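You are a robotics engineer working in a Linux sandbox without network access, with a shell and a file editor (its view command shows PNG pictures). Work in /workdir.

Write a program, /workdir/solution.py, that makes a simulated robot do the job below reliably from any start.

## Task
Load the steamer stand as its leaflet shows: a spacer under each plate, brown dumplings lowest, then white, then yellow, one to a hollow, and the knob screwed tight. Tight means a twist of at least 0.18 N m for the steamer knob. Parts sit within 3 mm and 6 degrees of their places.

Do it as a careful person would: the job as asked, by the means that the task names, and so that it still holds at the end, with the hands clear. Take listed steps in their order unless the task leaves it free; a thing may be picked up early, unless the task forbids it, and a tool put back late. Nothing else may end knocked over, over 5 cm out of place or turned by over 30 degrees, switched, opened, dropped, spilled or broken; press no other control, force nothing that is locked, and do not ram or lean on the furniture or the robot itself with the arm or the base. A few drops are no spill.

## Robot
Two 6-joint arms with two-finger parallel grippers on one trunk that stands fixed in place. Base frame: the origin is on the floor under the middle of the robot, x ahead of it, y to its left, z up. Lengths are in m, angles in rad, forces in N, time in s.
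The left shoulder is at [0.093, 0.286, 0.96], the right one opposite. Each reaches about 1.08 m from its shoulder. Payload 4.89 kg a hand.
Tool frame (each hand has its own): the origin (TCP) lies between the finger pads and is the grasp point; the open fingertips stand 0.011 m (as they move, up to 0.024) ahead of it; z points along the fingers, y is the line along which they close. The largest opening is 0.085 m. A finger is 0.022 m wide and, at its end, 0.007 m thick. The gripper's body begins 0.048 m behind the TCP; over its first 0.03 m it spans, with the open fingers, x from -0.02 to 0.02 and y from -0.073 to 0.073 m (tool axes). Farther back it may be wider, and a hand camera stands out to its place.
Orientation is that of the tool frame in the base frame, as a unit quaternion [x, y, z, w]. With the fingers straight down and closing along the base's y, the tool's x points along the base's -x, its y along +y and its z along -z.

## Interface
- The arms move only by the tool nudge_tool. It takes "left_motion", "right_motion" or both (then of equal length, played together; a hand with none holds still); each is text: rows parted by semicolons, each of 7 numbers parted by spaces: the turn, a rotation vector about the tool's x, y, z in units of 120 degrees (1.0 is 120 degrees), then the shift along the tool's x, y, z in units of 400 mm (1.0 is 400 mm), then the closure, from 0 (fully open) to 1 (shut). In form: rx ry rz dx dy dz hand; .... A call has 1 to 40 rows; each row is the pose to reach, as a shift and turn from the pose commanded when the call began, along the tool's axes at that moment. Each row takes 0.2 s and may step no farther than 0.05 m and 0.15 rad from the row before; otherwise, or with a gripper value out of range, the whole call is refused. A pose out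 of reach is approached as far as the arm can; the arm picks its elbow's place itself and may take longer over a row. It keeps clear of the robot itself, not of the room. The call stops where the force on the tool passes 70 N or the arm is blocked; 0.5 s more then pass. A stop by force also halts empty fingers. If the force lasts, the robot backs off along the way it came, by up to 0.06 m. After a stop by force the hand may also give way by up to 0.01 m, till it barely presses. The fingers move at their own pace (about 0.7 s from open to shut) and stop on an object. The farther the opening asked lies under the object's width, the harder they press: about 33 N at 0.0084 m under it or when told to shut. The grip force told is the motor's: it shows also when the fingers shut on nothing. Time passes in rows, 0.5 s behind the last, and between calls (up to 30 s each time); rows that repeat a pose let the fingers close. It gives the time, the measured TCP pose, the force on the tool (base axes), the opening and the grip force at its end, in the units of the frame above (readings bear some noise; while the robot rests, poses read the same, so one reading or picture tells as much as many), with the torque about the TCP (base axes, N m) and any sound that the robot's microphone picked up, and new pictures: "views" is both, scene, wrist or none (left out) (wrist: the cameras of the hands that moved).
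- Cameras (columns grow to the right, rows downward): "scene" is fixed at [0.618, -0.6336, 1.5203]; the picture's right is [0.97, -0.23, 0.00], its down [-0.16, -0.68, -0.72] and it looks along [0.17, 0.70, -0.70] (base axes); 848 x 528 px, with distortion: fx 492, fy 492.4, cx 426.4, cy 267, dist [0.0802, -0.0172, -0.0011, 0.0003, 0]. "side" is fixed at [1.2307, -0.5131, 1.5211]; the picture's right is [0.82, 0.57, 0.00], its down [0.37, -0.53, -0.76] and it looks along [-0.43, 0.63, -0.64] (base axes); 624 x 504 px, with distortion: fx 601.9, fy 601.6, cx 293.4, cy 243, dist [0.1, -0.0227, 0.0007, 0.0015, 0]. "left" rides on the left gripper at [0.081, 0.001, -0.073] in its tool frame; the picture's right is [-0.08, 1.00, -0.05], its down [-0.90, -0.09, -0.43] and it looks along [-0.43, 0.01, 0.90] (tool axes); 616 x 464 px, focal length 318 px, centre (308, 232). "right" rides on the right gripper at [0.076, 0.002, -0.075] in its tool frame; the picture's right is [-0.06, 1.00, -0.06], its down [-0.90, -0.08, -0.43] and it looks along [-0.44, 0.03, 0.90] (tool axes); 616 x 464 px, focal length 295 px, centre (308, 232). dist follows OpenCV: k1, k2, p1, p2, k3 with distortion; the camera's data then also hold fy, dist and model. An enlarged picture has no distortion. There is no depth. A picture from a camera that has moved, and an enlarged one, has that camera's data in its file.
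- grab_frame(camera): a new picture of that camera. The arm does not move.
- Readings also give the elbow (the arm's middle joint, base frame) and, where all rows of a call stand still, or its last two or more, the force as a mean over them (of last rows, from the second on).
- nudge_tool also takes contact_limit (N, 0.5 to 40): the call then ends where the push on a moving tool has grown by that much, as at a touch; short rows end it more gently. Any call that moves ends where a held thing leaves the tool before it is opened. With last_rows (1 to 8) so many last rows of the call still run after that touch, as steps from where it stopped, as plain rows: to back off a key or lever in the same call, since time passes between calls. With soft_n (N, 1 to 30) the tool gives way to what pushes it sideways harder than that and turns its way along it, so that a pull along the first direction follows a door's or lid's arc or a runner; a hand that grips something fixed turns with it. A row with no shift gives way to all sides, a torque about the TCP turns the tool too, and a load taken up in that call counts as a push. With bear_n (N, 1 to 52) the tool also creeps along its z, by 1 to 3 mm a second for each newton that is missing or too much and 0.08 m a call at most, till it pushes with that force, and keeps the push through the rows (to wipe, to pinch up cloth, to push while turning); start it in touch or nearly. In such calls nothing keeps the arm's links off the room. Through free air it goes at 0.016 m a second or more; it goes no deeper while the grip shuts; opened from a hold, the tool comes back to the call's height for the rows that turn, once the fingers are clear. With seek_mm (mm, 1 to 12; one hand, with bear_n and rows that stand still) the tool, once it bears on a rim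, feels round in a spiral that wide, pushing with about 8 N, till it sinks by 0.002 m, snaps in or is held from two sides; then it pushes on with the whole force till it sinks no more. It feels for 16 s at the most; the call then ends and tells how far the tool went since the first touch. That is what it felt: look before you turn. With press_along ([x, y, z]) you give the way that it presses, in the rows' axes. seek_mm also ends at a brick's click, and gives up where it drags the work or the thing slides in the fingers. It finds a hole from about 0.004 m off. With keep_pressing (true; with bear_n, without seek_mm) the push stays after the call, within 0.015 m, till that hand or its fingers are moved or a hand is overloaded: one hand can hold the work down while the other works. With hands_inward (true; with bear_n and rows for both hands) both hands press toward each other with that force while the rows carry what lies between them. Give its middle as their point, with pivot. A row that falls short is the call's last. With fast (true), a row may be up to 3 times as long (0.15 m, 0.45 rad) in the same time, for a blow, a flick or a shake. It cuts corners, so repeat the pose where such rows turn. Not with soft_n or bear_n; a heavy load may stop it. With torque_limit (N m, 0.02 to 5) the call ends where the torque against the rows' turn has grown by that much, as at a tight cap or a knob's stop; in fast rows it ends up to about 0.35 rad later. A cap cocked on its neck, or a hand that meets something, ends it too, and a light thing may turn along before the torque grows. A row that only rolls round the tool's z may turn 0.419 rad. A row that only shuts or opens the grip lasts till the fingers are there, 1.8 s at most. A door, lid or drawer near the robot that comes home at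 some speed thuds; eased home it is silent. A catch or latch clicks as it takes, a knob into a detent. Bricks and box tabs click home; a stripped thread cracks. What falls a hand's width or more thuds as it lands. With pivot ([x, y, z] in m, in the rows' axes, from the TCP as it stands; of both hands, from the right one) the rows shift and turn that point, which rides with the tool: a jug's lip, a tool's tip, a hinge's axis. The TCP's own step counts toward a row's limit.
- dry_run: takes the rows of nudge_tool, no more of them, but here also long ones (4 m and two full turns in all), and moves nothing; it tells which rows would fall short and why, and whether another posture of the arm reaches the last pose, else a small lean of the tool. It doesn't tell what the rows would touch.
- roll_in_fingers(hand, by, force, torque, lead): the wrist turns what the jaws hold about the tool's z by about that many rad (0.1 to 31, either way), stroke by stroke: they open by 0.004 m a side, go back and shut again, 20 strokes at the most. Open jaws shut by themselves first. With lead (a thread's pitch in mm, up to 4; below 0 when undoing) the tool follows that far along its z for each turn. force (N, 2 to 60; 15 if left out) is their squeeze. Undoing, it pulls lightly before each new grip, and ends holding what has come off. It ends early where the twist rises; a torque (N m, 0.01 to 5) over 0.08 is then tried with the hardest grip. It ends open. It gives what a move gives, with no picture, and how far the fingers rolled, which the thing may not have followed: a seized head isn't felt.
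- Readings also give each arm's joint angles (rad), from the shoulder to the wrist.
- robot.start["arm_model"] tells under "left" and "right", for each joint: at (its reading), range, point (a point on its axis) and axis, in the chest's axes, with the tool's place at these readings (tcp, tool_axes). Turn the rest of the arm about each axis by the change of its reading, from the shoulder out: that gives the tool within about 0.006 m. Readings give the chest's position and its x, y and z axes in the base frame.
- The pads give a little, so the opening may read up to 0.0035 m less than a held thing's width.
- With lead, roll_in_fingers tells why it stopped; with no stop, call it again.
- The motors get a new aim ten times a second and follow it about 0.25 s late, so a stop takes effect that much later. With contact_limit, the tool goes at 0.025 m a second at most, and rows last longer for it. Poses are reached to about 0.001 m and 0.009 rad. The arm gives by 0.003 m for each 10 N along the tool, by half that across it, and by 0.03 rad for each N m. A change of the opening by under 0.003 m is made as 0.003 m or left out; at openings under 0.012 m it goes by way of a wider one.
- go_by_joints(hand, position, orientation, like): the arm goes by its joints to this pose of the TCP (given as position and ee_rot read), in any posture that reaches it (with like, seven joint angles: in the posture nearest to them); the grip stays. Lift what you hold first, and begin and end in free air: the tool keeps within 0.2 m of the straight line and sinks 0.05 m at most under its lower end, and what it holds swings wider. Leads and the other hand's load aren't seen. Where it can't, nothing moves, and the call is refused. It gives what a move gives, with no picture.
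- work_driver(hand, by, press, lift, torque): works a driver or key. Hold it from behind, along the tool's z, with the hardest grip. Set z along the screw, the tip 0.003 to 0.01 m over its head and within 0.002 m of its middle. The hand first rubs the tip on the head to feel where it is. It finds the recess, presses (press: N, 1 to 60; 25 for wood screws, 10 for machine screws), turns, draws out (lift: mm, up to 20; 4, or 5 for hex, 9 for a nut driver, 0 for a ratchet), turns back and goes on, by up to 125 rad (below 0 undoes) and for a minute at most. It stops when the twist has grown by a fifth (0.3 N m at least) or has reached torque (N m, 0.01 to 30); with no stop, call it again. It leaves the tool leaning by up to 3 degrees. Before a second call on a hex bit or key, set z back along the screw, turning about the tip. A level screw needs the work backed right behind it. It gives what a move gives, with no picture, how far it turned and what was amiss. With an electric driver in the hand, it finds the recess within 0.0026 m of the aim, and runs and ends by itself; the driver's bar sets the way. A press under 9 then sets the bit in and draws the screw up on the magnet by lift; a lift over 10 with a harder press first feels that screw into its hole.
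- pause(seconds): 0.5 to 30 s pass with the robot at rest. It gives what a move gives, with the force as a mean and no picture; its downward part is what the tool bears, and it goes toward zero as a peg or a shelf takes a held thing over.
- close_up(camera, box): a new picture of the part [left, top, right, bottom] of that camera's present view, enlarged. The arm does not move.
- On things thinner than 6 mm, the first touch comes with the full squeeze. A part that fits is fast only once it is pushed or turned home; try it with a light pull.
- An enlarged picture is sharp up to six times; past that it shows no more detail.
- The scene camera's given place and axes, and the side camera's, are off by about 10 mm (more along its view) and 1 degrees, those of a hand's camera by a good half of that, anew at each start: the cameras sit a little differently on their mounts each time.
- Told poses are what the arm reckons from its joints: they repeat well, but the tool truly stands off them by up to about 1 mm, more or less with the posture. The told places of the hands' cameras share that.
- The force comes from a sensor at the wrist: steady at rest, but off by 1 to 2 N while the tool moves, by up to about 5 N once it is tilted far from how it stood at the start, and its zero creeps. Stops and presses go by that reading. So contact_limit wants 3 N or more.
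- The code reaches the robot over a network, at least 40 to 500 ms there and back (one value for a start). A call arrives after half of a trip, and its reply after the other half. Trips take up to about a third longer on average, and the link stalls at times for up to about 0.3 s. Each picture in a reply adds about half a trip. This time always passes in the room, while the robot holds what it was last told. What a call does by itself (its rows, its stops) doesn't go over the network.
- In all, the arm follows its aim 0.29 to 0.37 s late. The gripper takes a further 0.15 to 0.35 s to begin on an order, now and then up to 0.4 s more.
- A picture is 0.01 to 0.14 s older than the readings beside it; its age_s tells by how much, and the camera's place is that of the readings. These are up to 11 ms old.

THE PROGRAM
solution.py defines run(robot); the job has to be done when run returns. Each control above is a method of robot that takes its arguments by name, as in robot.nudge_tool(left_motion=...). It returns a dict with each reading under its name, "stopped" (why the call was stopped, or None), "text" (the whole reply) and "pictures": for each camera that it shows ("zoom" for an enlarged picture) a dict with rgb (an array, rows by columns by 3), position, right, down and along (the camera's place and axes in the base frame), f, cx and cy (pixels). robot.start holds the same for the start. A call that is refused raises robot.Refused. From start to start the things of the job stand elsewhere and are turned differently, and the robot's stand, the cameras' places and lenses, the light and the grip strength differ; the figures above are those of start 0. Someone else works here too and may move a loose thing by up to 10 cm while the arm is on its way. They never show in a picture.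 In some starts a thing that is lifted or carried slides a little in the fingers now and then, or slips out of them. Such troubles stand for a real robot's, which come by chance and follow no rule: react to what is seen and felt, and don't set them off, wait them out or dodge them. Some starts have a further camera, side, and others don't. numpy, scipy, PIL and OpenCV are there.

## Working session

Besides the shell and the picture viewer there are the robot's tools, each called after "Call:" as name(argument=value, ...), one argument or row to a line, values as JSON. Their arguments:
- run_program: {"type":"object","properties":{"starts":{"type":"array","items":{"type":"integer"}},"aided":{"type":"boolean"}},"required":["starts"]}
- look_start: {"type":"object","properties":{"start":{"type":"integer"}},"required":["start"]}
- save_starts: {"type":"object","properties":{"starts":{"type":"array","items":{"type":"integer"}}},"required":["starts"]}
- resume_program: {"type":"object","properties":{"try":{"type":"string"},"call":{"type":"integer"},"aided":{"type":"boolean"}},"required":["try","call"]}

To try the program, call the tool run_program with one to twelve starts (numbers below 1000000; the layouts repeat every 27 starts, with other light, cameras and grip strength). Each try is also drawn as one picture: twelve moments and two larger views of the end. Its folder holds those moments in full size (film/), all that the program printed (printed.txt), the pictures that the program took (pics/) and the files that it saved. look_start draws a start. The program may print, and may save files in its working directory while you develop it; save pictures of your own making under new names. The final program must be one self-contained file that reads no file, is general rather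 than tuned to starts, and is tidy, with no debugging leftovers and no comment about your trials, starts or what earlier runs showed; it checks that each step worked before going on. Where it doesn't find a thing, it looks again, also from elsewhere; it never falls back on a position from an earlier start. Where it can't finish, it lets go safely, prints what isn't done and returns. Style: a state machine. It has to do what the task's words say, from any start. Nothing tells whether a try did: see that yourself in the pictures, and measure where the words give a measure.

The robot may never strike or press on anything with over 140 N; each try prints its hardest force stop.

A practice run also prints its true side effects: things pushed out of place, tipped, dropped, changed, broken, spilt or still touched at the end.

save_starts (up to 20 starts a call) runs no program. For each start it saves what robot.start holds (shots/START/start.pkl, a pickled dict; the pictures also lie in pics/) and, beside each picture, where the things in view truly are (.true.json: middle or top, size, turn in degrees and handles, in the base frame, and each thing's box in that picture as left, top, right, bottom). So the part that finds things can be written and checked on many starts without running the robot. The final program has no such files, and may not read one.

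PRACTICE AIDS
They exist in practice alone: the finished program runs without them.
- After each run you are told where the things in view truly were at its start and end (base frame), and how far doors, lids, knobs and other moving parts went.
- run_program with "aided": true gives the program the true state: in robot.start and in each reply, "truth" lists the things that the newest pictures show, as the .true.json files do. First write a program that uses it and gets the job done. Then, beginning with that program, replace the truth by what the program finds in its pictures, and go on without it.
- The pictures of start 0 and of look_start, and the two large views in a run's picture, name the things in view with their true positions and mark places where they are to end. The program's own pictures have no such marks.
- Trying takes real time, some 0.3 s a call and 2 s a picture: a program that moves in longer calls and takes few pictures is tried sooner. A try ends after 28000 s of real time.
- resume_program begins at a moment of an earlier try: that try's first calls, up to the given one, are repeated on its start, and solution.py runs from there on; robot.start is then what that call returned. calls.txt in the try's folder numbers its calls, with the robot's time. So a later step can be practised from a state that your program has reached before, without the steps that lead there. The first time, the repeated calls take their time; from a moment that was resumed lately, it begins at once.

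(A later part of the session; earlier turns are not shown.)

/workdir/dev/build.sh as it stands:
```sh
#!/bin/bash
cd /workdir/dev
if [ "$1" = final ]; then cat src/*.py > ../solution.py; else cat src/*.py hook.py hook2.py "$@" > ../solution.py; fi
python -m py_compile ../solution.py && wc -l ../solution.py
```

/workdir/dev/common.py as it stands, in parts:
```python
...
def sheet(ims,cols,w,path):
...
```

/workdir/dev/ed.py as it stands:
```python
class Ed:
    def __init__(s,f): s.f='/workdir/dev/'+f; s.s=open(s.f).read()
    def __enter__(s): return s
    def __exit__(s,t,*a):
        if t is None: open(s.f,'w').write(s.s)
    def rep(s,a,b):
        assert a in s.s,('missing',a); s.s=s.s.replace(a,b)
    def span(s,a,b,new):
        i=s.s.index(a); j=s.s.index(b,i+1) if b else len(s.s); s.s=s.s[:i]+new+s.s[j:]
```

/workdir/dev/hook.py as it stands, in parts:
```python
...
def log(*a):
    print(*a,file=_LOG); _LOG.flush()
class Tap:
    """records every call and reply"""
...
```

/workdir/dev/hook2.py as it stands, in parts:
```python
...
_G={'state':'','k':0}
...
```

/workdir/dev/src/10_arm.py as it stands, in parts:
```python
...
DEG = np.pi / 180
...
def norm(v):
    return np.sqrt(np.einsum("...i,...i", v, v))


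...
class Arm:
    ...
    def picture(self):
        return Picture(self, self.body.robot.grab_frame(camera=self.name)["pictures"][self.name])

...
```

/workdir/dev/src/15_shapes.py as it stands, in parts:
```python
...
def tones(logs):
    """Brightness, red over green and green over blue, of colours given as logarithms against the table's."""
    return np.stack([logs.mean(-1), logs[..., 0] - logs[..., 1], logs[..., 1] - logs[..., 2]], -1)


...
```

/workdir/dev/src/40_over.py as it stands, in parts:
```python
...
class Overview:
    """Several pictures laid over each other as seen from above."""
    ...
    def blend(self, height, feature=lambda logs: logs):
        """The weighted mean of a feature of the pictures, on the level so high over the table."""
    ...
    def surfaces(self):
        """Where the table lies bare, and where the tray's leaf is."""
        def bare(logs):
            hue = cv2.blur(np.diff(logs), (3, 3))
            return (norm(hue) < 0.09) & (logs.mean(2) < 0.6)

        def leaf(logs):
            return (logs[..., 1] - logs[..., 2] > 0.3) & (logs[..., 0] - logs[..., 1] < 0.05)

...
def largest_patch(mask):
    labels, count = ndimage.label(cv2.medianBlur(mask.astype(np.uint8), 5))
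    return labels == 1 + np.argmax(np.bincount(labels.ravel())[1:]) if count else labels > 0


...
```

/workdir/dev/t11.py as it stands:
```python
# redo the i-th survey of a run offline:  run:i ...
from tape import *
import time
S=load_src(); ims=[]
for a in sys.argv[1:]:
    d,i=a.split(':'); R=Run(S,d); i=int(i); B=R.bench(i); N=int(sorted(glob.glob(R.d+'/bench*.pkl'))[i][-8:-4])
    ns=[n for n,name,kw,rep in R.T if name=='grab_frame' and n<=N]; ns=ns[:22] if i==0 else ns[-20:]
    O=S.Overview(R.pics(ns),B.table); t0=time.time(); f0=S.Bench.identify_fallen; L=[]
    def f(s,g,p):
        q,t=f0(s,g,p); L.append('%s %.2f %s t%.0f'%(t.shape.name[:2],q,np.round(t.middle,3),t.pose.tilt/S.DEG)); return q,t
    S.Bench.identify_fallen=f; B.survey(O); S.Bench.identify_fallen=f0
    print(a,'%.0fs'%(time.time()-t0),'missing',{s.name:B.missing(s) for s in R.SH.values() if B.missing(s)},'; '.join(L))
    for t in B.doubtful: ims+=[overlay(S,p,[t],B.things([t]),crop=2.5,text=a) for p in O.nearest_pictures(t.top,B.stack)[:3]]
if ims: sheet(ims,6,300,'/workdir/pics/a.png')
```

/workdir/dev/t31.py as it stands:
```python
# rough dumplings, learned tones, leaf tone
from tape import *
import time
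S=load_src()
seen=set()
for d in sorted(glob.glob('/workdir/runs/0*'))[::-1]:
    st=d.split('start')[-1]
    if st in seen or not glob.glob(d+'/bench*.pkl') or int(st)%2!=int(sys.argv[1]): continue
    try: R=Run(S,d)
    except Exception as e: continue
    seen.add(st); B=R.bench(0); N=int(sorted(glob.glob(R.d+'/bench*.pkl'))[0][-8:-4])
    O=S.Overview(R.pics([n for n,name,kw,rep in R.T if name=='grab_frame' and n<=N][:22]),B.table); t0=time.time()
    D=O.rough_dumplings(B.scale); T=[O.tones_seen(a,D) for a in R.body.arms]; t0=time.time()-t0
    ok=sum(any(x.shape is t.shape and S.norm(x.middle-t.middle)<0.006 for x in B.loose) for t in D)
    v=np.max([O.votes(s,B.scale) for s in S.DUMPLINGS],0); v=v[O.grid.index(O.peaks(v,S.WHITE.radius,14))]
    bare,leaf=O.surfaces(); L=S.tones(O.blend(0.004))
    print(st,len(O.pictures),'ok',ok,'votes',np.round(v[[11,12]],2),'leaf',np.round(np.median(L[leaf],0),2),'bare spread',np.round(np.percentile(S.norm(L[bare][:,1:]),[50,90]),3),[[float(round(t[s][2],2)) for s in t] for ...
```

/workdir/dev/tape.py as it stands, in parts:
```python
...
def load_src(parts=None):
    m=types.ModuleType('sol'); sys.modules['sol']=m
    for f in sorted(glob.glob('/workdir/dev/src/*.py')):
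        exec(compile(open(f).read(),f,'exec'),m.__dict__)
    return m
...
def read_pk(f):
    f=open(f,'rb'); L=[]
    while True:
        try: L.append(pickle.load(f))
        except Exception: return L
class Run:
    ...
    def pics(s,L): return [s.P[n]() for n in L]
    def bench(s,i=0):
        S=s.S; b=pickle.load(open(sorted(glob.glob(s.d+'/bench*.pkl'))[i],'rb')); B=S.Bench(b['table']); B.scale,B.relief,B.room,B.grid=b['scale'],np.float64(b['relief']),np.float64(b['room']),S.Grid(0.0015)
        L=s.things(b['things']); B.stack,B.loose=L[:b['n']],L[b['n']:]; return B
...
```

```bash
cd /workdir/dev && cat src/20_cal.py; sed -i 's/\btones(/texture(/g' src/20_cal.py; grep -n 'texture\|tones' src/20_cal.py
```

```text
# ---------------------------------------------------------------- calibration on the table's grain

class Grid:
    """A raster over the ground within the arms' reach: columns along x, rows along y."""
    LOW, HIGH = np.array([0.42, -0.95]), np.array([1.3, 0.95])

    def __init__(self, cell):
        self.cell = cell
        self.size = tuple(int(n) for n in np.round((self.HIGH - self.LOW) / cell))
        self.to_ground = np.array([[cell, 0, self.LOW[0]], [0, cell, self.LOW[1]], [0, 0, 1]])

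    def places(self):
        return np.stack(np.meshgrid(*map(np.arange, self.size)), -1) * self.cell + self.LOW

    def index(self, points):
        cells = np.round((points[..., :2] - self.LOW) / self.cell).astype(int)
        cells = np.clip(cells, 0, np.array(self.size) - 1)
        return cells[..., 1], cells[..., 0]

    def from_above(self, picture, layer, z):
        """A layer of a picture as it would lie on the level z; zero where it is not seen."""
        matrix = picture.homography(z) @ self.to_ground
        flat = cv2.warpPerspective(layer.astype(np.float32), matrix, self.size,
                                   flags=cv2.INTER_LINEAR | cv2.WARP_INVERSE_MAP)
        columns, rows = np.arange(self.size[0]), np.arange(self.size[1])[:, None]
        flat[matrix[2, 0] * columns + matrix[2, 1] * rows + matrix[2, 2] < 0.02] = 0
        return flat


def pixel_grid(picture):
    return np.stack(np.meshgrid(*map(np.arange, picture.rgb.shape[1::-1])), -1)


def tones(picture, blur=1.0):
    """Per pixel, as logarithms: brightness, and green and blue over red."""
    logs = np.log(cv2.GaussianBlur(picture.rgb.astype(np.float32), (0, 0), blur) + 6)
    return logs.mean(2), logs[..., 1:] - logs[..., :1]


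def table_mask(picture, z):
    """The pixels that have the hue which is most common before the robot."""
    hue = tones(picture, 1.5)[1]
    ground = picture.on_level(pixel_grid(picture), z)
    ahead = (ground[..., 0] > 0.6) & (ground[..., 0] < 1.05) & (np.abs(ground[..., 1]) < 0.6)
    counts, edges, _ = np.histogram2d(*hue[ahead].T, 100, [[-1, 1], [-1, 1]])
    peak = np.unravel_index(cv2.GaussianBlur(counts, (0, 0), 1.5).argmax(), counts.shape)
    return norm(hue - (edges[list(peak)] + 0.01)) < 0.1


def table_grain(picture, grid, z):
    """The table's fine mottle from above, and where it is seen."""
    near = norm(picture.on_level(pixel_grid(picture), z) - picture.pose.at) < 0.7
    mask = cv2.erode((table_mask(picture, z) & near).astype(np.uint8), np.ones((7, 7)), borderValue=0)
    seen = (grid.from_above(picture, mask, z) > 0.99).astype(np.float32)
    flat = grid.from_above(picture, np.log(picture.rgb.mean(2) + 6), z) * seen
    fine, coarse = (cv2.GaussianBlur(flat, (0, 0), s) / (cv2.GaussianBlur(seen, (0, 0), s) + 1e-6)
                    for s in (1.2, 5))
    return np.clip(fine - coarse, -0.04, 0.04) * seen, seen


def table_height_by_parallax(first, second, guess):
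    """The table's height from two pictures taken a level shift apart."""
    grid = Grid(1.5 * MM)
    spectra = [np.fft.rfft2(table_grain(picture, grid, guess)[0]) for picture in (first, second)]
    match = np.fft.irfft2(spectra[1] * spectra[0].conj(), grid.size[::-1])
    match = ndimage.maximum_filter(match, 5, mode="wrap")
    eye, shift = first.pose.at[2], (second.pose.at - first.pose.at)[:2]
    heights = guess + np.arange(-0.15, 0.15, MM)
    cells = np.round(np.outer((guess - heights) / (eye - heights), shift) / grid.cell).astype(int)
    scores = match[cells[:, 1], cells[:, 0]]
    return np.median(heights[scores == scores.max()])


def match_grain(pictures, z, search):
    """Pixels that show the same spot of the table: (picture, picture, pixels, pixels) for each pair."""
    grid, half = Grid(MM), 24
    grains = [table_grain(picture, grid, z) for picture in pictures]
    whole = [cv2.blur(seen, (2 * half, 2 * half))[::40, ::40] > 0.9 for _, seen in grains]
    pairs = []
    for i, j in itertools.combinations(range(len(pictures)), 2):
        spots, wide, found = np.argwhere(whole[i] & whole[j]) * 40, half + search, []
        spots = spots[np.all((spots >= wide) & (spots < np.array(grid.size[::-1]) - wide), 1)]
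        for v, u in spots[::len(spots) // 40 + 1]:
            score = cv2.matchTemplate(grains[j][0][v - wide:v + wide + 1, u - wide:u + wide + 1],
                                      grains[i][0][v - half:v + half + 1, u - half:u + half + 1],
                                      cv2.TM_CCOEFF_NORMED)
            _, best, _, (a, b) = cv2.minMaxLoc(score)
            if best > 0.4 and 0 < min(a, b) and max(a, b) < 2 * search:
                found.append((u, v, u + a - search + peak_offset(*score[b, a - 1:a + 2]),
                              v + b - search + peak_offset(*score[b - 1:b + 2, a])))
        if len(found) > 3:
            found = np.array(found)
            pairs.append((i, j, *(apply_homography(pictures[k].homography(z) @ grid.to_ground, cells)
                                  for k, cells in ((i, found[:, :2]), (j, found[:, 2:])))))
    return pairs


def peak_offset(before, peak, after):
    return 0.5 * (before - after) / np.minimum(before - 2 * peak + after, -1e-9)


def calibrate(arms, pictures, z):
    """Fits the cameras' mounts and the joints' zeros; returns the table's height and the misfit."""
    arm_spread = np.r_[6 * MM, 6 * MM, 10 * MM, [0.012] * 3, [0.002] * 5]
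    picture_spread = np.r_[[0.15 * MM] * 3, [0.0004] * 3]

    def adopt(values):
        for arm, errors in zip(arms, values[1:23].reshape(2, 11) * arm_spread):
            arm.mount_error, arm.joint_errors = Pose(errors[:3], turn(errors[3:6])), errors[6:]
        for picture in pictures:
            picture.correct()
        return z + values[0] * 0.03

    def spots(values):
        """Where the matched pixels fall on the table, as seen in the first and the second picture."""
        height = adopt(values)
        back = np.linalg.inv([picture.homography(height, picture.pose @ Pose(jitter[:3], turn(jitter[3:])))
                              for picture, jitter in zip(pictures, values[23:].reshape(-1, 6) * picture_spread)])
        mapped = np.einsum("snij,snj->sni", back[source][..., :2], pixels) + back[source][..., 2]
        return mapped[..., :2] / mapped[..., 2:]

    def misses(values):
        return np.subtract(*spots(values))

    def slopes(values):
        matrix, steps = np.zeros((source.shape[1], 2, len(values))), 1e-3 * np.eye(len(values))
        present, rows = spots(values), np.arange(source.shape[1])
        for k in range(23):
            matrix[:, :, k] = np.subtract(*(spots(values + steps[k]) - present))
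        for k in range(23, 29):
            first, second = spots(values + steps[k::6].sum(0)) - present
            matrix[rows, :, k + 6 * source[0]], matrix[rows, :, k + 6 * source[1]] = first, -second
        return matrix / 1e-3

    values = np.zeros(23 + 6 * len(pictures))
    for search, tolerances in ((30, (30, 10, 3, 1)), (5, (1, 0.5, 0.3, 0.3))):
        pairs = match_grain(pictures, adopt(values), search)
        if len(pairs) < len(pictures):
            raise Setback("the table's grain is not seen in enough pictures")
        source = np.concatenate([np.full((len(a), 2), (i, j)) for i, j, a, _ in pairs]).T
        pixels = np.concatenate([np.stack(pair[2:]) for pair in pairs], 1)
        for tolerance in np.array(tolerances) * MM:
            miss = misses(values)
            weights = 1 / np.hypot(tolerance, norm(miss))[:, None]
            matrix = (slopes(values) * weights[..., None]).reshape(-1, len(values))
            values -= np.linalg.solve(matrix.T @ matrix + np.eye(len(values)),
                                      matrix.T @ (miss * weights).ravel() + values)
    misfit = np.median(norm(misses(values)))
    for arm in arms:
        mounts = [p.told_tool.inverse() @ p.told for p in pictures if p.arm is arm]
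        arm.mount = Pose(np.mean([m.at for m in mounts], 0),
                         Rotation.from_matrix([m.axes for m in mounts]).mean().as_matrix()) @ arm.mount_error
    return adopt(values), misfit

35:def texture(picture, blur=1.0):
43:    hue = texture(picture, 1.5)[1]
```

```bash
cd /workdir/dev && python - <<'E'
from ed import Ed
with Ed('src/20_cal.py') as e:
    e.span('def texture(','def table_mask','')
    e.rep('''    hue = texture(picture, 1.5)[1]
''','''    logs = np.log(cv2.GaussianBlur(picture.rgb.astype(np.float32), (0, 0), 1.5) + 6)
    hue = logs[..., 1:] - logs[..., :1]
''')
E
(timeout 570 python t31.py 0 > /tmp/a0 2>&1 &  timeout 570 python t31.py 1 > /tmp/a1 2>&1; wait); cat /tmp/a0 /tmp/a1 | grep -v WARN
```

```text
44 22 ok 12 votes [1.13 0.6 ] leaf [-0.03 -0.1   0.51] bare spread [0.02  0.049] [[-0.009999999776482582, 0.3199999928474426, 0.5799999833106995], [-0.05000000074505806, 0.3199999928474426, 0.6200000047683716]] 1.7s
42 22 ok 12 votes [0.87 0.53] leaf [ 0.08 -0.1   0.51] bare spread [0.03  0.069] [[-0.10000000149011612, 0.3100000023841858, 0.5799999833106995], [-0.12999999523162842, 0.27000001072883606, 0.5799999833106995]] 1.8s
28 22 ok 12 votes [1.03 0.62] leaf [ 0.12 -0.04  0.61] bare spread [0.031 0.062] [[-0.029999999329447746, 0.27000001072883606, 0.5400000214576721], [-0.019999999552965164, 0.4000000059604645, 0.8100000023841858]] 1.7s
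32 22 ok 12 votes [0.87 0.67] leaf [ 0.04 -0.1   0.65] bare spread [0.026 0.058] [[-0.019999999552965164, 0.4399999976158142, 0.7799999713897705], [-0.05000000074505806, 0.4300000071525574, 0.8399999737739563]] 1.6s
30 22 ok 12 votes [0.88 0.67] leaf [ 0.06 -0.15  0.47] bare spread [0.033 0.067] [[-0.009999999776482582, 0.25, 0.550000011920929], [-0.09000000357627869, 0.15000000596046448, 0.47999998927116394]] 1.8s
26 22 ok 12 votes [1.03 0.61] leaf [-0.06 -0.04  0.55] bare spread [0.024 0.056] [[-0.0, 0.2199999988079071, 0.5600000023841858], [-0.019999999552965164, 0.25999999046325684, 0.6100000143051147]] 1.9s
18 22 ok 12 votes [1.17 0.63] leaf [-0.04 -0.16  0.6 ] bare spread [0.019 0.051] [[-0.03999999910593033, 0.28999999165534973, 0.5099999904632568], [-0.07000000029802322, 0.2800000011920929, 0.6600000262260437]] 1.9s
16 22 ok 12 votes [1.12 0.53] leaf [-0.1  -0.14  0.51] bare spread [0.027 0.058] [[-0.03999999910593033, 0.25999999046325684, 0.5199999809265137], [-0.05000000074505806, 0.41999998688697815, 0.8100000023841858]] 1.8s
14 22 ok 12 votes [0.81 0.62] leaf [ 0.12 -0.14  0.57] bare spread [0.028 0.066] [[-0.05000000074505806, 0.1599999964237213, 0.4399999976158142], [-0.09000000357627869, 0.18000000715255737, 0.5400000214576721]] 1.8s
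12 22 ok 12 votes [0.94 0.54] leaf [ 0.04 -0.09  0.35] bare spread [0.042 0.078] [[-0.05999999865889549, 0.27000001072883606, 0.5699999928474426], [-0.12999999523162842, 0.20999999344348907, 0.6000000238418579]] 1.7s
4 22 ok 12 votes [1.02 0.63] leaf [ 0.14 -0.16  0.65] bare spread [0.024 0.057] [[-0.0, 0.3499999940395355, 0.6899999976158142], [-0.03999999910593033, 0.41999998688697815, 0.7900000214576721]] 1.7s
10 22 ok 12 votes [0.79 0.59] leaf [-0.1  -0.05  0.48] bare spread [0.029 0.078] [[-0.05000000074505806, 0.18000000715255737, 0.47999998927116394], [-0.07000000029802322, 0.1599999964237213, 0.46000000834465027]] 1.8s
22 22 ok 12 votes [0.95 0.73] leaf [ 0.14 -0.09  0.43] bare spread [0.015 0.034] [[0.019999999552965164, 0.23999999463558197], [0.009999999776482582, 0.25999999046325684, 0.550000011920929]] 1.7s
2 22 ok 12 votes [0.91 0.58] leaf [ 0.08 -0.07  0.46] bare spread [0.037 0.074] [[-0.05000000074505806, 0.1599999964237213, 0.46000000834465027], [-0.09000000357627869, 0.20999999344348907, 0.5799999833106995]] 1.7s
24 22 ok 12 votes [0.94 0.55] leaf [-0.05 -0.1   0.44] bare spread [0.026 0.064] [[-0.029999999329447746, 0.20999999344348907, 0.5299999713897705], [-0.07000000029802322, 0.20999999344348907, 0.49000000953674316]] 1.5s
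43 22 ok 12 votes [1.16 0.61] leaf [ 0.03 -0.09  0.54] bare spread [0.019 0.042] [[-0.009999999776482582, 0.38999998569488525, 0.6600000262260437], [-0.05999999865889549, 0.38999998569488525, 0.75]] 1.8s
29 22 ok 12 votes [1.02 0.63] leaf [ 0.01 -0.13  0.56] bare spread [0.023 0.067] [[0.05999999865889549, 0.4099999964237213, 0.7400000095367432], [0.009999999776482582, 0.3499999940395355, 0.6100000143051147]] 1.8s
31 22 ok 12 votes [1.23 0.72] leaf [-0.1  -0.12  0.52] bare spread [0.021 0.062] [[0.009999999776482582, 0.27000001072883606, 0.6100000143051147], [0.009999999776482582, 0.36000001430511475, 0.699999988079071]] 1.6s
27 22 ok 12 votes [1.07 0.56] leaf [ 0.   -0.01  0.51] bare spread [0.018 0.05 ] [[0.0, 0.27000001072883606, 0.6000000238418579], [-0.019999999552965164, 0.3100000023841858, 0.6800000071525574]] 1.7s
25 22 ok 12 votes [0.88 0.72] leaf [ 0.08 -0.01  0.56] bare spread [0.024 0.075] [[-0.009999999776482582, 0.1899999976158142, 0.4300000071525574], [-0.03999999910593033, 0.2199999988079071, 0.5899999737739563]] 1.8s
23 22 ok 12 votes [0.92 0.67] leaf [ 0.1  -0.08  0.46] bare spread [0.023 0.053] [[-0.05000000074505806, 0.23999999463558197, 0.6100000143051147], [-0.05000000074505806, 0.23000000417232513, 0.5600000023841858]] 1.9s
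21 22 ok 12 votes [1.23 0.73] leaf [-0.09 -0.15  0.6 ] bare spread [0.019 0.047] [[0.019999999552965164, 0.3700000047683716, 0.6100000143051147], [-0.019999999552965164, 0.36000001430511475, 0.7400000095367432]] 1.8s
19 22 ok 12 votes [1.03 0.56] leaf [-0.09  0.02  0.44] bare spread [0.037 0.072] [[-0.07999999821186066, 0.17000000178813934, 0.49000000953674316], [-0.09000000357627869, 0.25999999046325684, 0.6499999761581421]] 1.8s
17 22 ok 12 votes [1.14 0.56] leaf [-0.08 -0.11  0.63] bare spread [0.026 0.057] [[-0.009999999776482582, 0.23999999463558197, 0.6100000143051147], [-0.05000000074505806, 0.27000001072883606, 0.6800000071525574]] 1.8s
13 22 ok 12 votes [1.17 0.56] leaf [ 0.01 -0.06  0.48] bare spread [0.034 0.072] [[-0.07000000029802322, 0.23999999463558197, 0.550000011920929], [-0.07000000029802322, 0.38999998569488525, 0.7799999713897705]] 1.8s
11 22 ok 12 votes [1.06 0.72] leaf [-0.02 -0.04  0.51] bare spread [0.024 0.057] [[0.009999999776482582, 0.2800000011920929, 0.49000000953674316], [-0.009999999776482582, 0.33000001311302185, 0.6200000047683716]] 1.7s
15 22 ok 12 votes [1.14 0.63] leaf [-0.04 -0.12  0.58] bare spread [0.022 0.049] [[-0.03999999910593033, 0.3100000023841858, 0.5400000214576721], [-0.05000000074505806, 0.3799999952316284, 0.7300000190734863]] 1.7s
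1 22 ok 12 votes [0.92 0.65] leaf [ 0.09 -0.06  0.51] bare spread [0.028 0.069] [[-0.03999999910593033, 0.3199999928474426, 0.5899999737739563], [-0.05000000074505806, 0.25999999046325684, 0.5600000023841858]] 1.7s
7 22 ok 12 votes [1.06 0.68] leaf [-0.04 -0.11  0.46] bare spread [0.026 0.058] [[-0.019999999552965164, 0.25999999046325684, 0.5099999904632568], [-0.03999999910593033, 0.3199999928474426, 0.5899999737739563]] 1.8s
```

```bash
cd /workdir/dev && cat > t32.py <<'E'
from tape import *
S=load_src()
seen=set(); ims=[]
for d in sorted(glob.glob('/workdir/runs/0*'))[::-1]:
    st=d.split('start')[-1]
    if st in seen or not glob.glob(d+'/bench*.pkl') or st not in sys.argv[1:]: continue
    R=Run(S,d)
    seen.add(st); B=R.bench(0); N=int(sorted(glob.glob(R.d+'/bench*.pkl'))[0][-8:-4])
    O=S.Overview(R.pics([n for n,name,kw,rep in R.T if name=='grab_frame' and n<=N][:22]),B.table)
    bare,leaf=O.surfaces(); out=[]
    for f in (lambda logs:(logs[..., 1] - logs[..., 2] > 0.3) & (logs[..., 0] - logs[..., 1] < 0.05), lambda logs: S.tones(logs)@(0,-1.5,1)>0.25):
        g=S.largest_patch(O.blend(0.004,f)>0.5); r=cv2.minAreaRect(cv2.findNonZero(g.astype(np.uint8))); out.append(np.round(np.r_[r[0],sorted(r[1])]*1.5))
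    print(st,*out)
    im=np.clip(np.exp(O.blend(0)+R.body.right.table_colour)*1.3-12,0,255).astype(np.uint8)[...,::-1].copy()
    b2=S.largest_patch(O.blend(0,lambda logs:(S.norm(cv2.blur(np.diff(logs),(3,3)))<0.11)&(logs.mean(2)<0.6))>0.4)
    for m,c in ((b2,(255,0,255)),(bare,(0,255,255)),(g,(0,0,255))):
        cv2.drawContours(im,cv2.findContours(m.astype(np.uint8),cv2.RETR_LIST,1)[0],-1,c,2)
    ims.append(im)
sheet(ims,6,300,'/workdir/pics/a.png')
E
timeout 570 python t32.py 12 10 25 19 29 22 2>&1 | grep -v WARN
```

```text
29 [398. 667. 157. 213.] [399. 668. 159. 214.]
25 [414. 730. 155. 203.] [414. 730. 155. 203.]
19 [368. 699. 159. 202.] [368. 699. 159. 202.]
12 [330. 667. 158. 227.] [330. 667. 159. 228.]
10 [423. 592. 158. 209.] [423. 592. 159. 209.]
22 [358. 658. 160. 201.] [359. 659. 161. 202.]
```

View /workdir/pics/a.png

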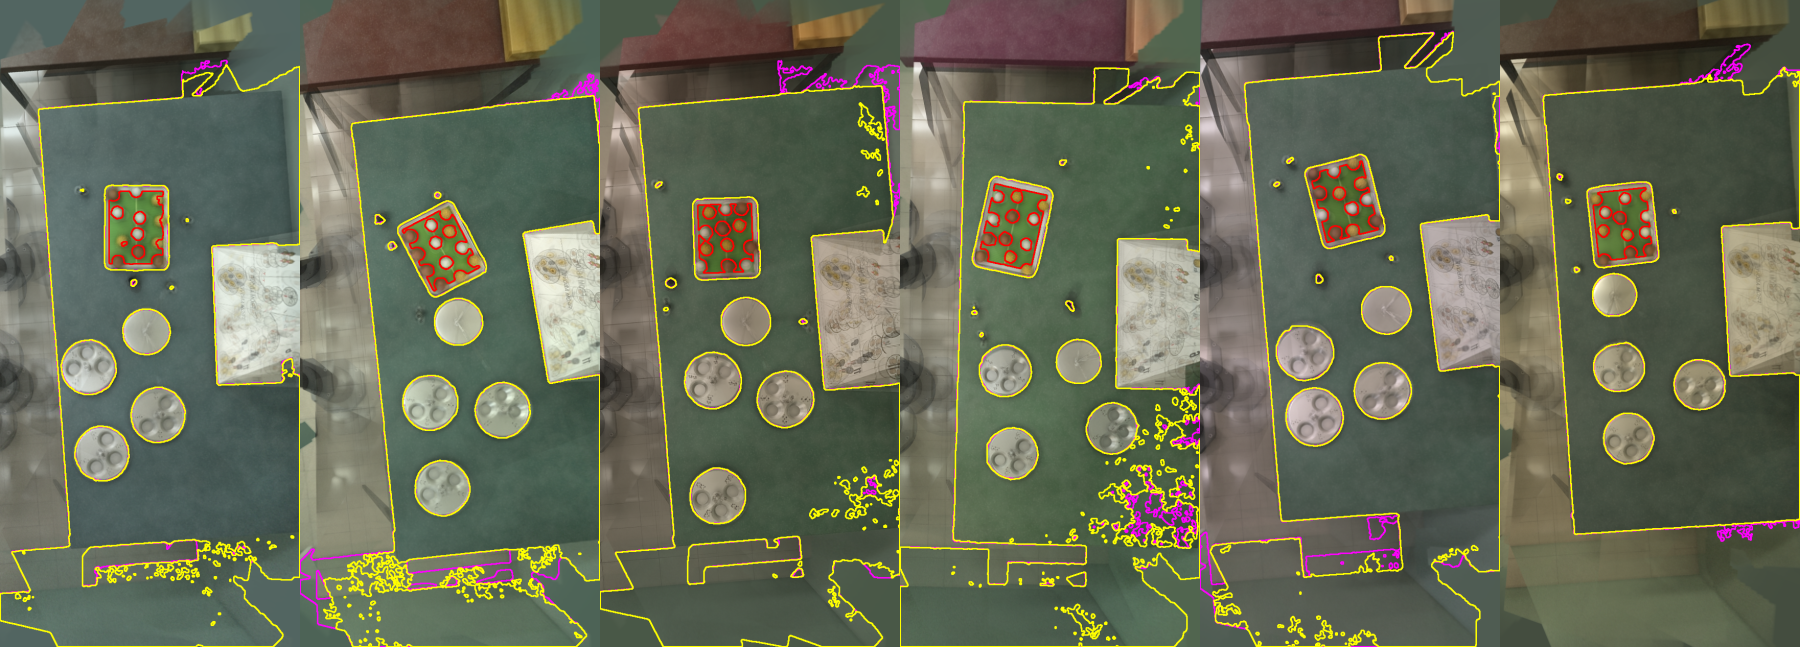

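```bash
cd /workdir/dev && python - <<'E'
from ed import Ed
with Ed('src/40_over.py') as e:
    e.rep('(norm(hue) < 0.09)','(norm(hue) < 0.105)')
    e.rep('return (logs[..., 1] - logs[..., 2] > 0.3) & (logs[..., 0] - logs[..., 1] < 0.05)','return tones(logs) @ (0, -1.5, 1) > 0.25')
E
cat > t33.py <<'E'
# tighten torques
from tape import *
import re
for d in [x for a in sys.argv[1:] for x in sorted(glob.glob('/workdir/runs/'+a))]:
    L=open(d+'/log.txt').read(); T=read_pk(d+'/tape.pkl')
    for m in re.finditer(r'TIGHTEN  #(\d+).*?\n[A-Z]+  #(\d+)',L,re.S):
        s=d.split('/')[-1]; a,b=int(m[1]),int(m[2]); prev=None
        for n,name,kw,rep in T:
            if a<n<=b and name=='nudge_tool':
                h='left' if 'left_motion' in kw else 'right'; yaw=np.degrees(Rotation.from_quat(rep[h+'_ee_rot']).as_euler('zyx')[0]) if 0 else 0
                if 'torque_limit' in kw: s+=' [tq %.3f Fz %.0f %s]'%(rep[h+'_ft_torque'][2],rep[h+'_ft_force'][2],(rep['stopped'] or 'no stop')[:22])
                else: s+=' %.2f'%rep[h+'_ft_torque'][2]
        print(s)
E
python t33.py '035*' '031*'; grep -n 'EXAMINE' -B8 -A12 /workdir/runs/035_start43/log.txt | cut -c1-170
```

```text
035_start42 0.02 -0.01 [tq -0.230 Fz 1 stopped in row 16 (rig] 0.01 0.01 0.02 [tq -0.290 Fz 1 stopped in row 5 (righ] 0.00
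035_start43 0.04 0.09 [tq 0.340 Fz 7 no stop] 0.02 0.04 0.04 [tq 0.210 Fz 0 no stop] 0.02 0.01 0.01 [tq 0.360 Fz 9 no stop] 0.01
035_start44 0.00 0.01 [tq 0.530 Fz 6 no stop] 0.01 0.02 0.00 [tq 0.340 Fz 4 no stop] 0.01
031_start12 0.01 -0.05 [tq -0.260 Fz 0 stopped in row 18 (rig] 0.00 0.00 -0.05 [tq -0.210 Fz 0 stopped in row 5 (righ] 0.01
031_start14 0.01 -0.01 [tq -0.310 Fz 1 stopped in row 14 (rig] 0.01 0.00 -0.05 [tq -0.290 Fz 0 stopped in row 5 (righ] 0.01
031_start16 -0.04 -0.03 [tq -0.250 Fz 1 stopped in row 14 (rig] -0.03 -0.03 -0.03 [tq -0.350 Fz 1 stopped in row 7 (righ] -0.05
408-  fit206 yellow q=0.30 at [ 0.7456 -0.0072  0.9012] moved [ 0.8  0.2 -0. ] tilt 0.0 
409-  fit207 yellow q=0.22 at [0.7924 0.0199 0.9012] moved [-2.5 -1.5 -0. ] tilt 0.0 
410-PLAN  #457 t=810.5
411-   right yellow dumpling [ 0.873 -0.308  0.767] att [-0. -0.  0.] load cpu 1.4
412-APPROACH  #457 t=810.5
413-  fit208 yellow q=0.62 at [ 0.8735 -0.3081  0.7671] moved [0.2 0.2 0. ] tilt 0.0 truth: d=[ 0.5 -0.1 -0.9] tilt=0
414-PLAN  #460 t=819.1
415-   right yellow dumpling [ 0.873 -0.308  0.767] att [-0. -0.  0.] load cpu 0.0
416:EXAMINE  #460 t=819.1
417-  fit209 yellow q=0.84 at [ 0.873  -0.3083  0.7682] moved [-0.4  0.   1.1] tilt 0.2 truth: d=[-0.  -0.3  0.2] tilt=0
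418-  fit210 yellow q=0.84 at [ 0.873  -0.3083  0.7682] moved [0. 0. 0.] tilt 0.3 truth: d=[-0.  -0.3  0.2] tilt=0
419-  fit211 yellow q=0.67 at [ 0.873  -0.3085  0.7534] moved [ 0.1 -0.2 -2.6] tilt 177.7 truth: d=[  0.   -0.5 -14.6] tilt=0
420-  fit212 yellow q=0.74 at [ 0.873  -0.3082  0.7671] moved [-0.4  0.1  0. ] tilt 0.0 truth: d=[-0.  -0.2 -0.9] tilt=0
421-  scrutinised yellow dumpling q0.84 5 pics tilt 0 truth: d=[-0.  -0.3  0.2] tilt=0
422-PLAN  #470 t=842.8
423-   right yellow dumpling [ 0.873 -0.308  0.768] att [-2. -0.  0.] load cpu 1.4
424-APPROACH  #470 t=842.8
425-  fit213 yellow q=0.65 at [ 0.8732 -0.3081  0.7682] moved [ 0.3  0.2 -0. ] tilt 0.3 truth: d=[ 0.2 -0.1  0.2] tilt=0
426-GRASP  #473 t=853.6
427-  fit214 yellow q=0.69 at [ 0.8729 -0.3081  0.7682] moved [-0.4  0.  -0. ] tilt 0.3 truth: d=[-0.1 -0.1  0.2] tilt=0
428-  fit215 yellow q=0.79 at [ 0.8727 -0.3081  0.7682] moved [-0.6  0.  -0. ] tilt 0.3 truth: d=[-0.3 -0.1  0.2] tilt=0
```

```bash
cd /workdir/dev && head -50 x1.py x2.py x3.py xs.py | cut -c1-220; python - <<'E'
from tape import *
T=read_pk('/workdir/runs/035_start44/tape.pkl')
for n,name,kw,rep in T:
    if n>618:
        for t in rep.get('truth') or []:
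            if 'knob' in t['name']: print(n,t)
        if name=='roll_in_fingers' or 'torque_limit' in kw: print(n,[l for l in rep['text'].split('\n') if not l.startswith(('left','chest','right_joint','right_elbow'))])
E
```

```text
==> x1.py <==

def run(robot):
    _G['tap']=Tap(robot); _G['fits']=open('fits.pkl','wb'); J=Job(_G['tap']); J.calibrate(); B=J.bench; arm=J.body.right; J.keep_watch(J.body.left)
    out=open('x.txt','w')
    for t in [t for t in B.loose if t.shape is BROWN]+[t for t in B.loose if t.shape is YELLOW][:2]+[t for t in B.loose if t.shape is WHITE][:2]:
        P=sorted(J.planner.picks(arm,t,loading_leans(t.shape),B.things([t])),key=lambda p:p[0])
        if not P: continue
        J.errand=Errand(arm,t,P[0][1],[],False); J.travel(arm,J.errand.pick.shifted(HOVER*UP)); arm.set_opening(t.width+0.01)
        q,seen=B.identify(t,[arm.close_up(t.middle,0.035)],8*MM)
        if q<0.4: continue
        J.follow(seen); pick=J.errand.pick; arm.move(pick,step=0.02,settle=1); w=t.width
        for sq in [2.2,2.8,3.4]*(4 if t.shape is BROWN else 2):
            R=[]
            def do(*p,o,**k):
                t0=J.body.readings['time_s']; s=arm.move(*p,opening=w-o*MM,**k); e=(w-arm.gap())*1e3; R.append('%.1f:%.1f%s'%(e,arm.squeeze(),'!'*bool(s or abs(e-o)>2.5 or arm.squeeze()>4)))
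            do(o=sq-3); g=arm.gap()
            for d in (1.6,1.8,2.0,2.3,2.6,3):
                do(o=sq-3+d)
                if arm.gap()<g-1.2*MM: break
                R.pop()
            do(pick.shifted(0.015*UP),o=sq-3+d,step=5*MM,settle=1); do(pick.shifted(0.003*UP),o=sq-3+d)
            arm.set_opening(t.width+0.01); arm.move(pick)
            print(t.shape.name[0]+str(sq),'w0.0',' '.join(R),'d%.1f'%d,file=out); out.flush()
        print('--',file=out)
        arm.move(arm.aim().shifted(HOVER*UP))

==> x2.py <==

def run(robot):
    _G['tap']=Tap(robot); _G['fits']=open('fits.pkl','wb'); J=Job(_G['tap']); arm=J.body.right; out=open('x.txt','w')
    def rows(gs):
        t0=J.body.readings['time_s']; s=J.body.call('nudge_tool',right_motion='; '.join('0 0 0 0 0 0 %.5f'%(1-g/85.2) for g in gs)); arm.opening=gs[-1]*MM
        return '%.1f:%.1f%s(%.1fs)'%(arm.gap()*1e3,arm.squeeze(),'!'*bool(s),J.body.readings['time_s']-t0)
    for end in (46,45,44,43,42,41):
        rows([50]); print('ramp to',end,rows(np.linspace(50,end,20)),rows([end]),file=out)
    rows([50]); rows([40]); print('small steps',*[rows([g]) for g in np.arange(39.6,35,-0.4)],file=out)
    rows([50]); rows([40]); print('small ramps',*[rows(np.linspace(g+1,g,5)) for g in np.arange(39,33,-1)],file=out)
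    print('landing',*[rows([46]) and rows([g]) for g in (36,36,36,36,36,36,35.8,35.6,35.4,35.2,35)],file=out)
    print('landing short',*[rows([46]) and rows([g+3.3]) and rows([g]) for g in (36,36,36,36,36,36)],file=out)
    J.calibrate(); B=J.bench; J.keep_watch(J.body.left)
    for t in [t for t in B.loose if t.shape is BROWN][:3]:
        P=sorted(J.planner.picks(arm,t,loading_leans(t.shape),B.things([t])),key=lambda p:p[0])
        if not P: continue
        J.errand=Errand(arm,t,P[0][1],[],False); J.travel(arm,J.errand.pick.shifted(HOVER*UP)); arm.set_opening(t.width+0.01)
        q,seen=B.identify(t,[arm.close_up(t.middle,0.035)],8*MM)
        J.follow(seen); pick=J.errand.pick; arm.move(pick,step=0.02,settle=1); w=t.width*1e3
        for sq in [2,2,2,2.5,2.5,2.5,3,3,3]:
            print('w %.1f sq'%w,sq,rows([w+4,*np.linspace(w+2,w-sq,16)]),rows([w-sq]*2),file=out); rows([w+10])
        arm.move(arm.aim().shifted(HOVER*UP))

==> x3.py <==

def run(robot):
    _G['tap']=Tap(robot); r=_G['tap']; R=r.start
    def pose(R): return Pose(R['right_position'],Rotation.from_quat(R['right_ee_rot']).as_matrix())
    P0=pose(R); cur=[P0]
    def go(p,step=0.01,settle=0,**k):
        n=max(int(np.ceil(norm(p-cur[0].at)/step)),1); rows=[]
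        for i in list(range(1,n+1))+[n]*settle:
            d=cur[0].axes.T@((p-cur[0].at)*i/n)/0.4; rows.append('0 0 0 %f %f %f 1'%tuple(d))
        R=r.nudge_tool(right_motion='; '.join(rows),**k)
        cur[0]=pose(R) if R['stopped'] or 'bear_n' in k else Pose(p,P0.axes); return R
    k=0
    for rad in (0,0.8,0.8,0.8,1.5,1.5,1.5,1.5,2.2,2.2,2.2):
        k+=1; o=rad*MM*heading(np.array(k*2.2)); R=go(P0.at+o,settle=3); f0=np.array(R['right_mean force'])
        R=go(P0.at+o-0.02*UP,step=2*MM,contact_limit=14); s=R['stopped']; R=go(cur[0].at,settle=3)
        print(np.round(o[:2]*1e3,1),np.round((pose(R).at-P0.at)*1e3,1),'!'*bool(s),np.round(np.array(R['right_mean force'])-f0,1))
        go(P0.at+o)
    for rad in (1.5,3,3):
        k+=1; o=rad*MM*heading(np.array(k*2.2)); go(P0.at+o); R=go(P0.at+o-0.006*UP,settle=3); f0=np.array(R['right_mean force']); t=R['time_s']
        R=go(cur[0].at,settle=2,bear_n=8,seek_mm=5,press_along=list(P0.axes.T@-UP)); s=R['stopped']; R=go(cur[0].at,settle=3)
        print('seek',np.round(o[:2]*1e3,1),np.round((pose(R).at-P0.at)*1e3,1),(s or '')[:150],np.round(np.array(R['right_mean force'])-f0,1),round(R['time_s']-t))
        go(cur[0].at_height(P0.at[2]).at,step=5*MM)

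==> xs.py <==
import sys,glob,collections
C=collections.defaultdict(lambda:[0,0,0,0])
for f in sorted(glob.glob('/workdir/runs/'+sys.argv[1]+'*/x.txt')):
    print(f.split('/')[3],end=' ')
    for l in open(f):
        a=l.split()
        if len(a)>1:
            k=2*(a[1]!='w0.0'); C[a[0]][k+1]+=1; C[a[0]][k]+='!' in l
            print('\n     '+l.strip()+' ' if '!' in l else '.',end='')
        else: print('|',end='')
    print()
for k,v in C.items(): print(k,'fresh %d/%d dented %d/%d'%tuple(v))
620 ['time_s: 998.5', 'right_position: [0.7552, 0.0453, 0.9884]', 'right_ee_rot: [0.893, 0.451, 0.005, 0.002]', 'right_ft_force: [0.6, 0.5, 0.7]', 'right_mean force: [0.24, 0.34, -0.16]', 'right_ft_torque: [-0.09, 0.07, 0.01]', 'right_finger_gap: 0.0508', 'right_finger_force: 0.0', 'fingers rolled: 15.184', 'strokes: 6']
621 ['time_s: 1066.0', 'right_position: [0.7562, 0.0453, 0.9857]', 'right_ee_rot: [0.892, 0.452, 0.0, 0.0]', 'right_ft_force: [0.4, 0.4, 0.9]', 'right_mean force: [0.07, 0.1, 0.71]', 'right_ft_torque: [-0.08, 0.05, 0.02]', 'right_finger_gap: 0.0508', 'right_finger_force: 0.1', 'fingers rolled: 15.708', 'strokes: 6']
622 ['time_s: 1103.1', 'right_position: [0.7559, 0.0456, 0.9856]', 'right_ee_rot: [-0.274, 0.962, -0.004, 0.005]', 'right_ft_force: [0.3, 0.7, 0.4]', 'right_mean force: [0.2, 0.63, 0.41]', 'right_ft_torque: [-0.1, 0.02, 0.01]', 'right_finger_gap: 0.0512', 'right_finger_force: 0.0', 'fingers rolled: 4.433', 'strokes: 4', 'stopped: the twist at the wrist rose to the torque asked for']
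627 ['time_s: 1115.6', 'right_position: [0.7561, 0.0461, 0.9846]', 'right_ee_rot: [0.251, 0.968, 0.0, 0.001]', 'right_ft_force: [1.4, -0.4, 6.4]', 'right_ft_torque: [-0.11, 0.11, 0.53]', 'right_finger_gap: 0.0344', 'right_finger_force: 27.1', "right joints allow a turn about the tool's z of: [2.094, -4.014]"]
631 ['time_s: 1128.5', 'right_position: [0.7559, 0.0453, 0.9824]', 'right_ee_rot: [0.255, 0.967, -0.002, 0.001]', 'right_ft_force: [0.9, 0.7, 3.8]', 'right_ft_torque: [-0.13, 0.12, 0.34]', 'right_finger_gap: 0.0344', 'right_finger_force: 27.0', "right joints allow a turn about the tool's z of: [2.094, -4.014]"]
```

```bash
cd /workdir/dev && sed -n '600,614p' /workdir/runs/035_start42/calls.txt | cut -c1-150; cat > x7.py <<'E'

def run(robot):
    _G['tap']=Tap(robot); r=_G['tap']; R=r.start
    def go(a=0,d=0,c=1,n=1,**k):
        rows=['0 0 %f 0 0 %f %f'%(a*(i+1)/n/(120*DEG),d*(i+1)/n/0.4,c) for i in range(n)]
        return r.nudge_tool(right_motion='; '.join(rows),**k)
    def s(R): return '%.2f/%.0f%s'%(R['right_ft_torque'][2],R['right_ft_force'][2],'!'*bool(R['stopped']))
    o=0.42
    print('open',s(go(c=o)),s(go(d=-0.004,c=o)),'shut',s(go()),s(go()),'push',s(go(d=0.008)),s(go()))
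    print('undo',*[s(go(-0.03)) for i in range(30)])
    print('redo',*[s(go(0.03)) for i in range(45)])
    print('rest',*[s(go()) for i in range(6)])
    print('open',s(go(c=o)))
E
./build.sh x7.py
```

```text
600 1093.0 s roll_in_fingers
601 1093.1 s close_up
602 1093.3 s close_up
603 1095.0 s nudge_tool
604 1096.7 s nudge_tool
605 1100.7 s nudge_tool
606 1102.0 s nudge_tool
607 1103.8 s nudge_tool
608 1106.2 s nudge_tool
609 1107.6 s nudge_tool
610 1109.0 s nudge_tool
611 1109.9 s nudge_tool
612 1111.7 s nudge_tool
613 1111.8 s close_up
614 1111.9 s close_up
2114 ../solution.py
```

Call:
resume_program(
  try="035_start42",
  call=610,
  aided=true,
)

```text
start 42: the program ran to its end; ended at 1196 s after 88 calls; force stops 0; side effects: the hand isn't clear of ds knob; picture: runs/036_start42/film.png
truly, at the start (base frame, m): steamer stand middle [0.934, 0.034, 0.842], turned 107.0 degrees; spacer tube middle [0.644, -0.183, 0.76], turned -10.0 degrees; steamer plate middle [0.741, 0.174, 0.763], turned -31.0 degrees; jaggery dumpling middle [0.779, -0.21, 0.763], turned -62.0 degrees; jaggery dumpling middle [0.871, -0.368, 0.763], turned 148.0 degrees; jaggery dumpling middle [0.852, -0.187, 0.763], turned 93.0 degrees; jaggery dumpling middle [0.805, -0.307, 0.763], turned 9.0 degrees; spacer tube middle [0.887, -0.081, 0.76], turned 153.0 degrees; steamer plate middle [0.718, 0.354, 0.763], turned -43.0 degrees; rice dumpling middle [0.921, -0.141, 0.768], turned -36.0 degrees; rice dumpling middle [0.856, -0.25, 0.768], turned -28.0 degrees; rice dumpling middle [0.785, -0.26, 0.768], turned -24.0 degrees; rice dumpling middle [0.803, -0.353, 0.768], turned -105.0 degrees; spacer tube middle [1.092, -0.262, 0.76], turned -27.0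 degrees; steamer plate middle [0.879, 0.274, 0.763], turned -28.0 degrees; saffron dumpling middle [0.864, -0.308, 0.77], turned -19.0 degrees
truly, at the end (base frame, m): steamer stand middle [0.771, 0.0, 0.842], turned 104.0 degrees; spacer tube middle [0.771, 0.0, 0.772], turned 0.0 degrees; steamer plate middle [0.771, 0.0, 0.851], turned -78.0 degrees; jaggery dumpling middle [0.762, 0.042, 0.797], turned -50.0 degrees; jaggery dumpling middle [0.779, -0.042, 0.797], turned -79.0 degrees; jaggery dumpling middle [0.728, -0.008, 0.797], turned 150.0 degrees; jaggery dumpling middle [0.813, 0.008, 0.797], turned -98.0 degrees; spacer tube middle [0.771, 0.0, 0.825], turned 131.0 degrees; steamer plate middle [0.771, 0.0, 0.798], turned -78.0 degrees; rice dumpling middle [0.729, -0.009, 0.855], turned -38.0 degrees; rice dumpling middle [0.78, -0.041, 0.855], turned -61.0 degrees; rice dumpling middle [0.763, 0.042, 0.855], turned 31.0 degrees; rice dumpling middle [0.812, 0.008, 0.855], turned -107.0 degrees; spacer tube middle [0.771, 0.0, 0.878], turned -11.0 degrees; steamer plate middle [0.771, 0.0, 0.905], turned -79.0 degrees; saffron dumpling middle [0.812, 0.009, 0.911], turned -7.0 degrees
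open 0.00/1 -0.02/0 shut -0.02/0 -0.01/1 push -0.01/14 -0.02/14
undo -0.36/14 -0.32/14 -0.33/14 -0.31/14 -0.29/14 -0.27/14 -0.25/14 -0.26/14 -0.19/14 -0.22/14 -0.17/14 -0.17/14 -0.13/14 -0.14/14 -0.11/14 -0.11/14 -0.09/14 -0.11/14 -0.12/14 -0.09/15 -0.08/14 -0.04/14 -0.05/14 -0.07/15 -0.09/15 -0.07/14 -0.06/15 -0.09/14 -0.08/15 -0.07/14
redo 0.02/14 0.02/15 0.06/14 0.08/15 0.07/15 0.07/14 0.07/15 0.08/14 0.08/15 0.08/14 0.11/15 0.11/14 0.11/14 0.13/14 0.13/14 0.14/14 0.14/14 0.19/14 0.18/14 0.23/14 0.22/14 0.25/14 0.27/14 0.28/14 0.32/14 0.33/14 0.38/14 0.39/14 0.38/14 0.35/13 0.33/14 0.36/12 0.41/12 0.44/12 0.48/12 0.47/12 0.49/12 0.43/11 0.53/12 0.58/12 0.57/12 0.56/13 0.58/12 0.59/12 0.61/11
rest 0.42/12 0.34/12 0.28/12 0.22/12 0.21/12 0.18/12
open 0.03/0
```

```bash
cd /workdir/dev && ./build.sh && timeout 500 python t11.py 035_start42:0 2>&1 | cut -c1-300
```

```text
2101 ../solution.py
035_start42:0 9s missing {} 
```

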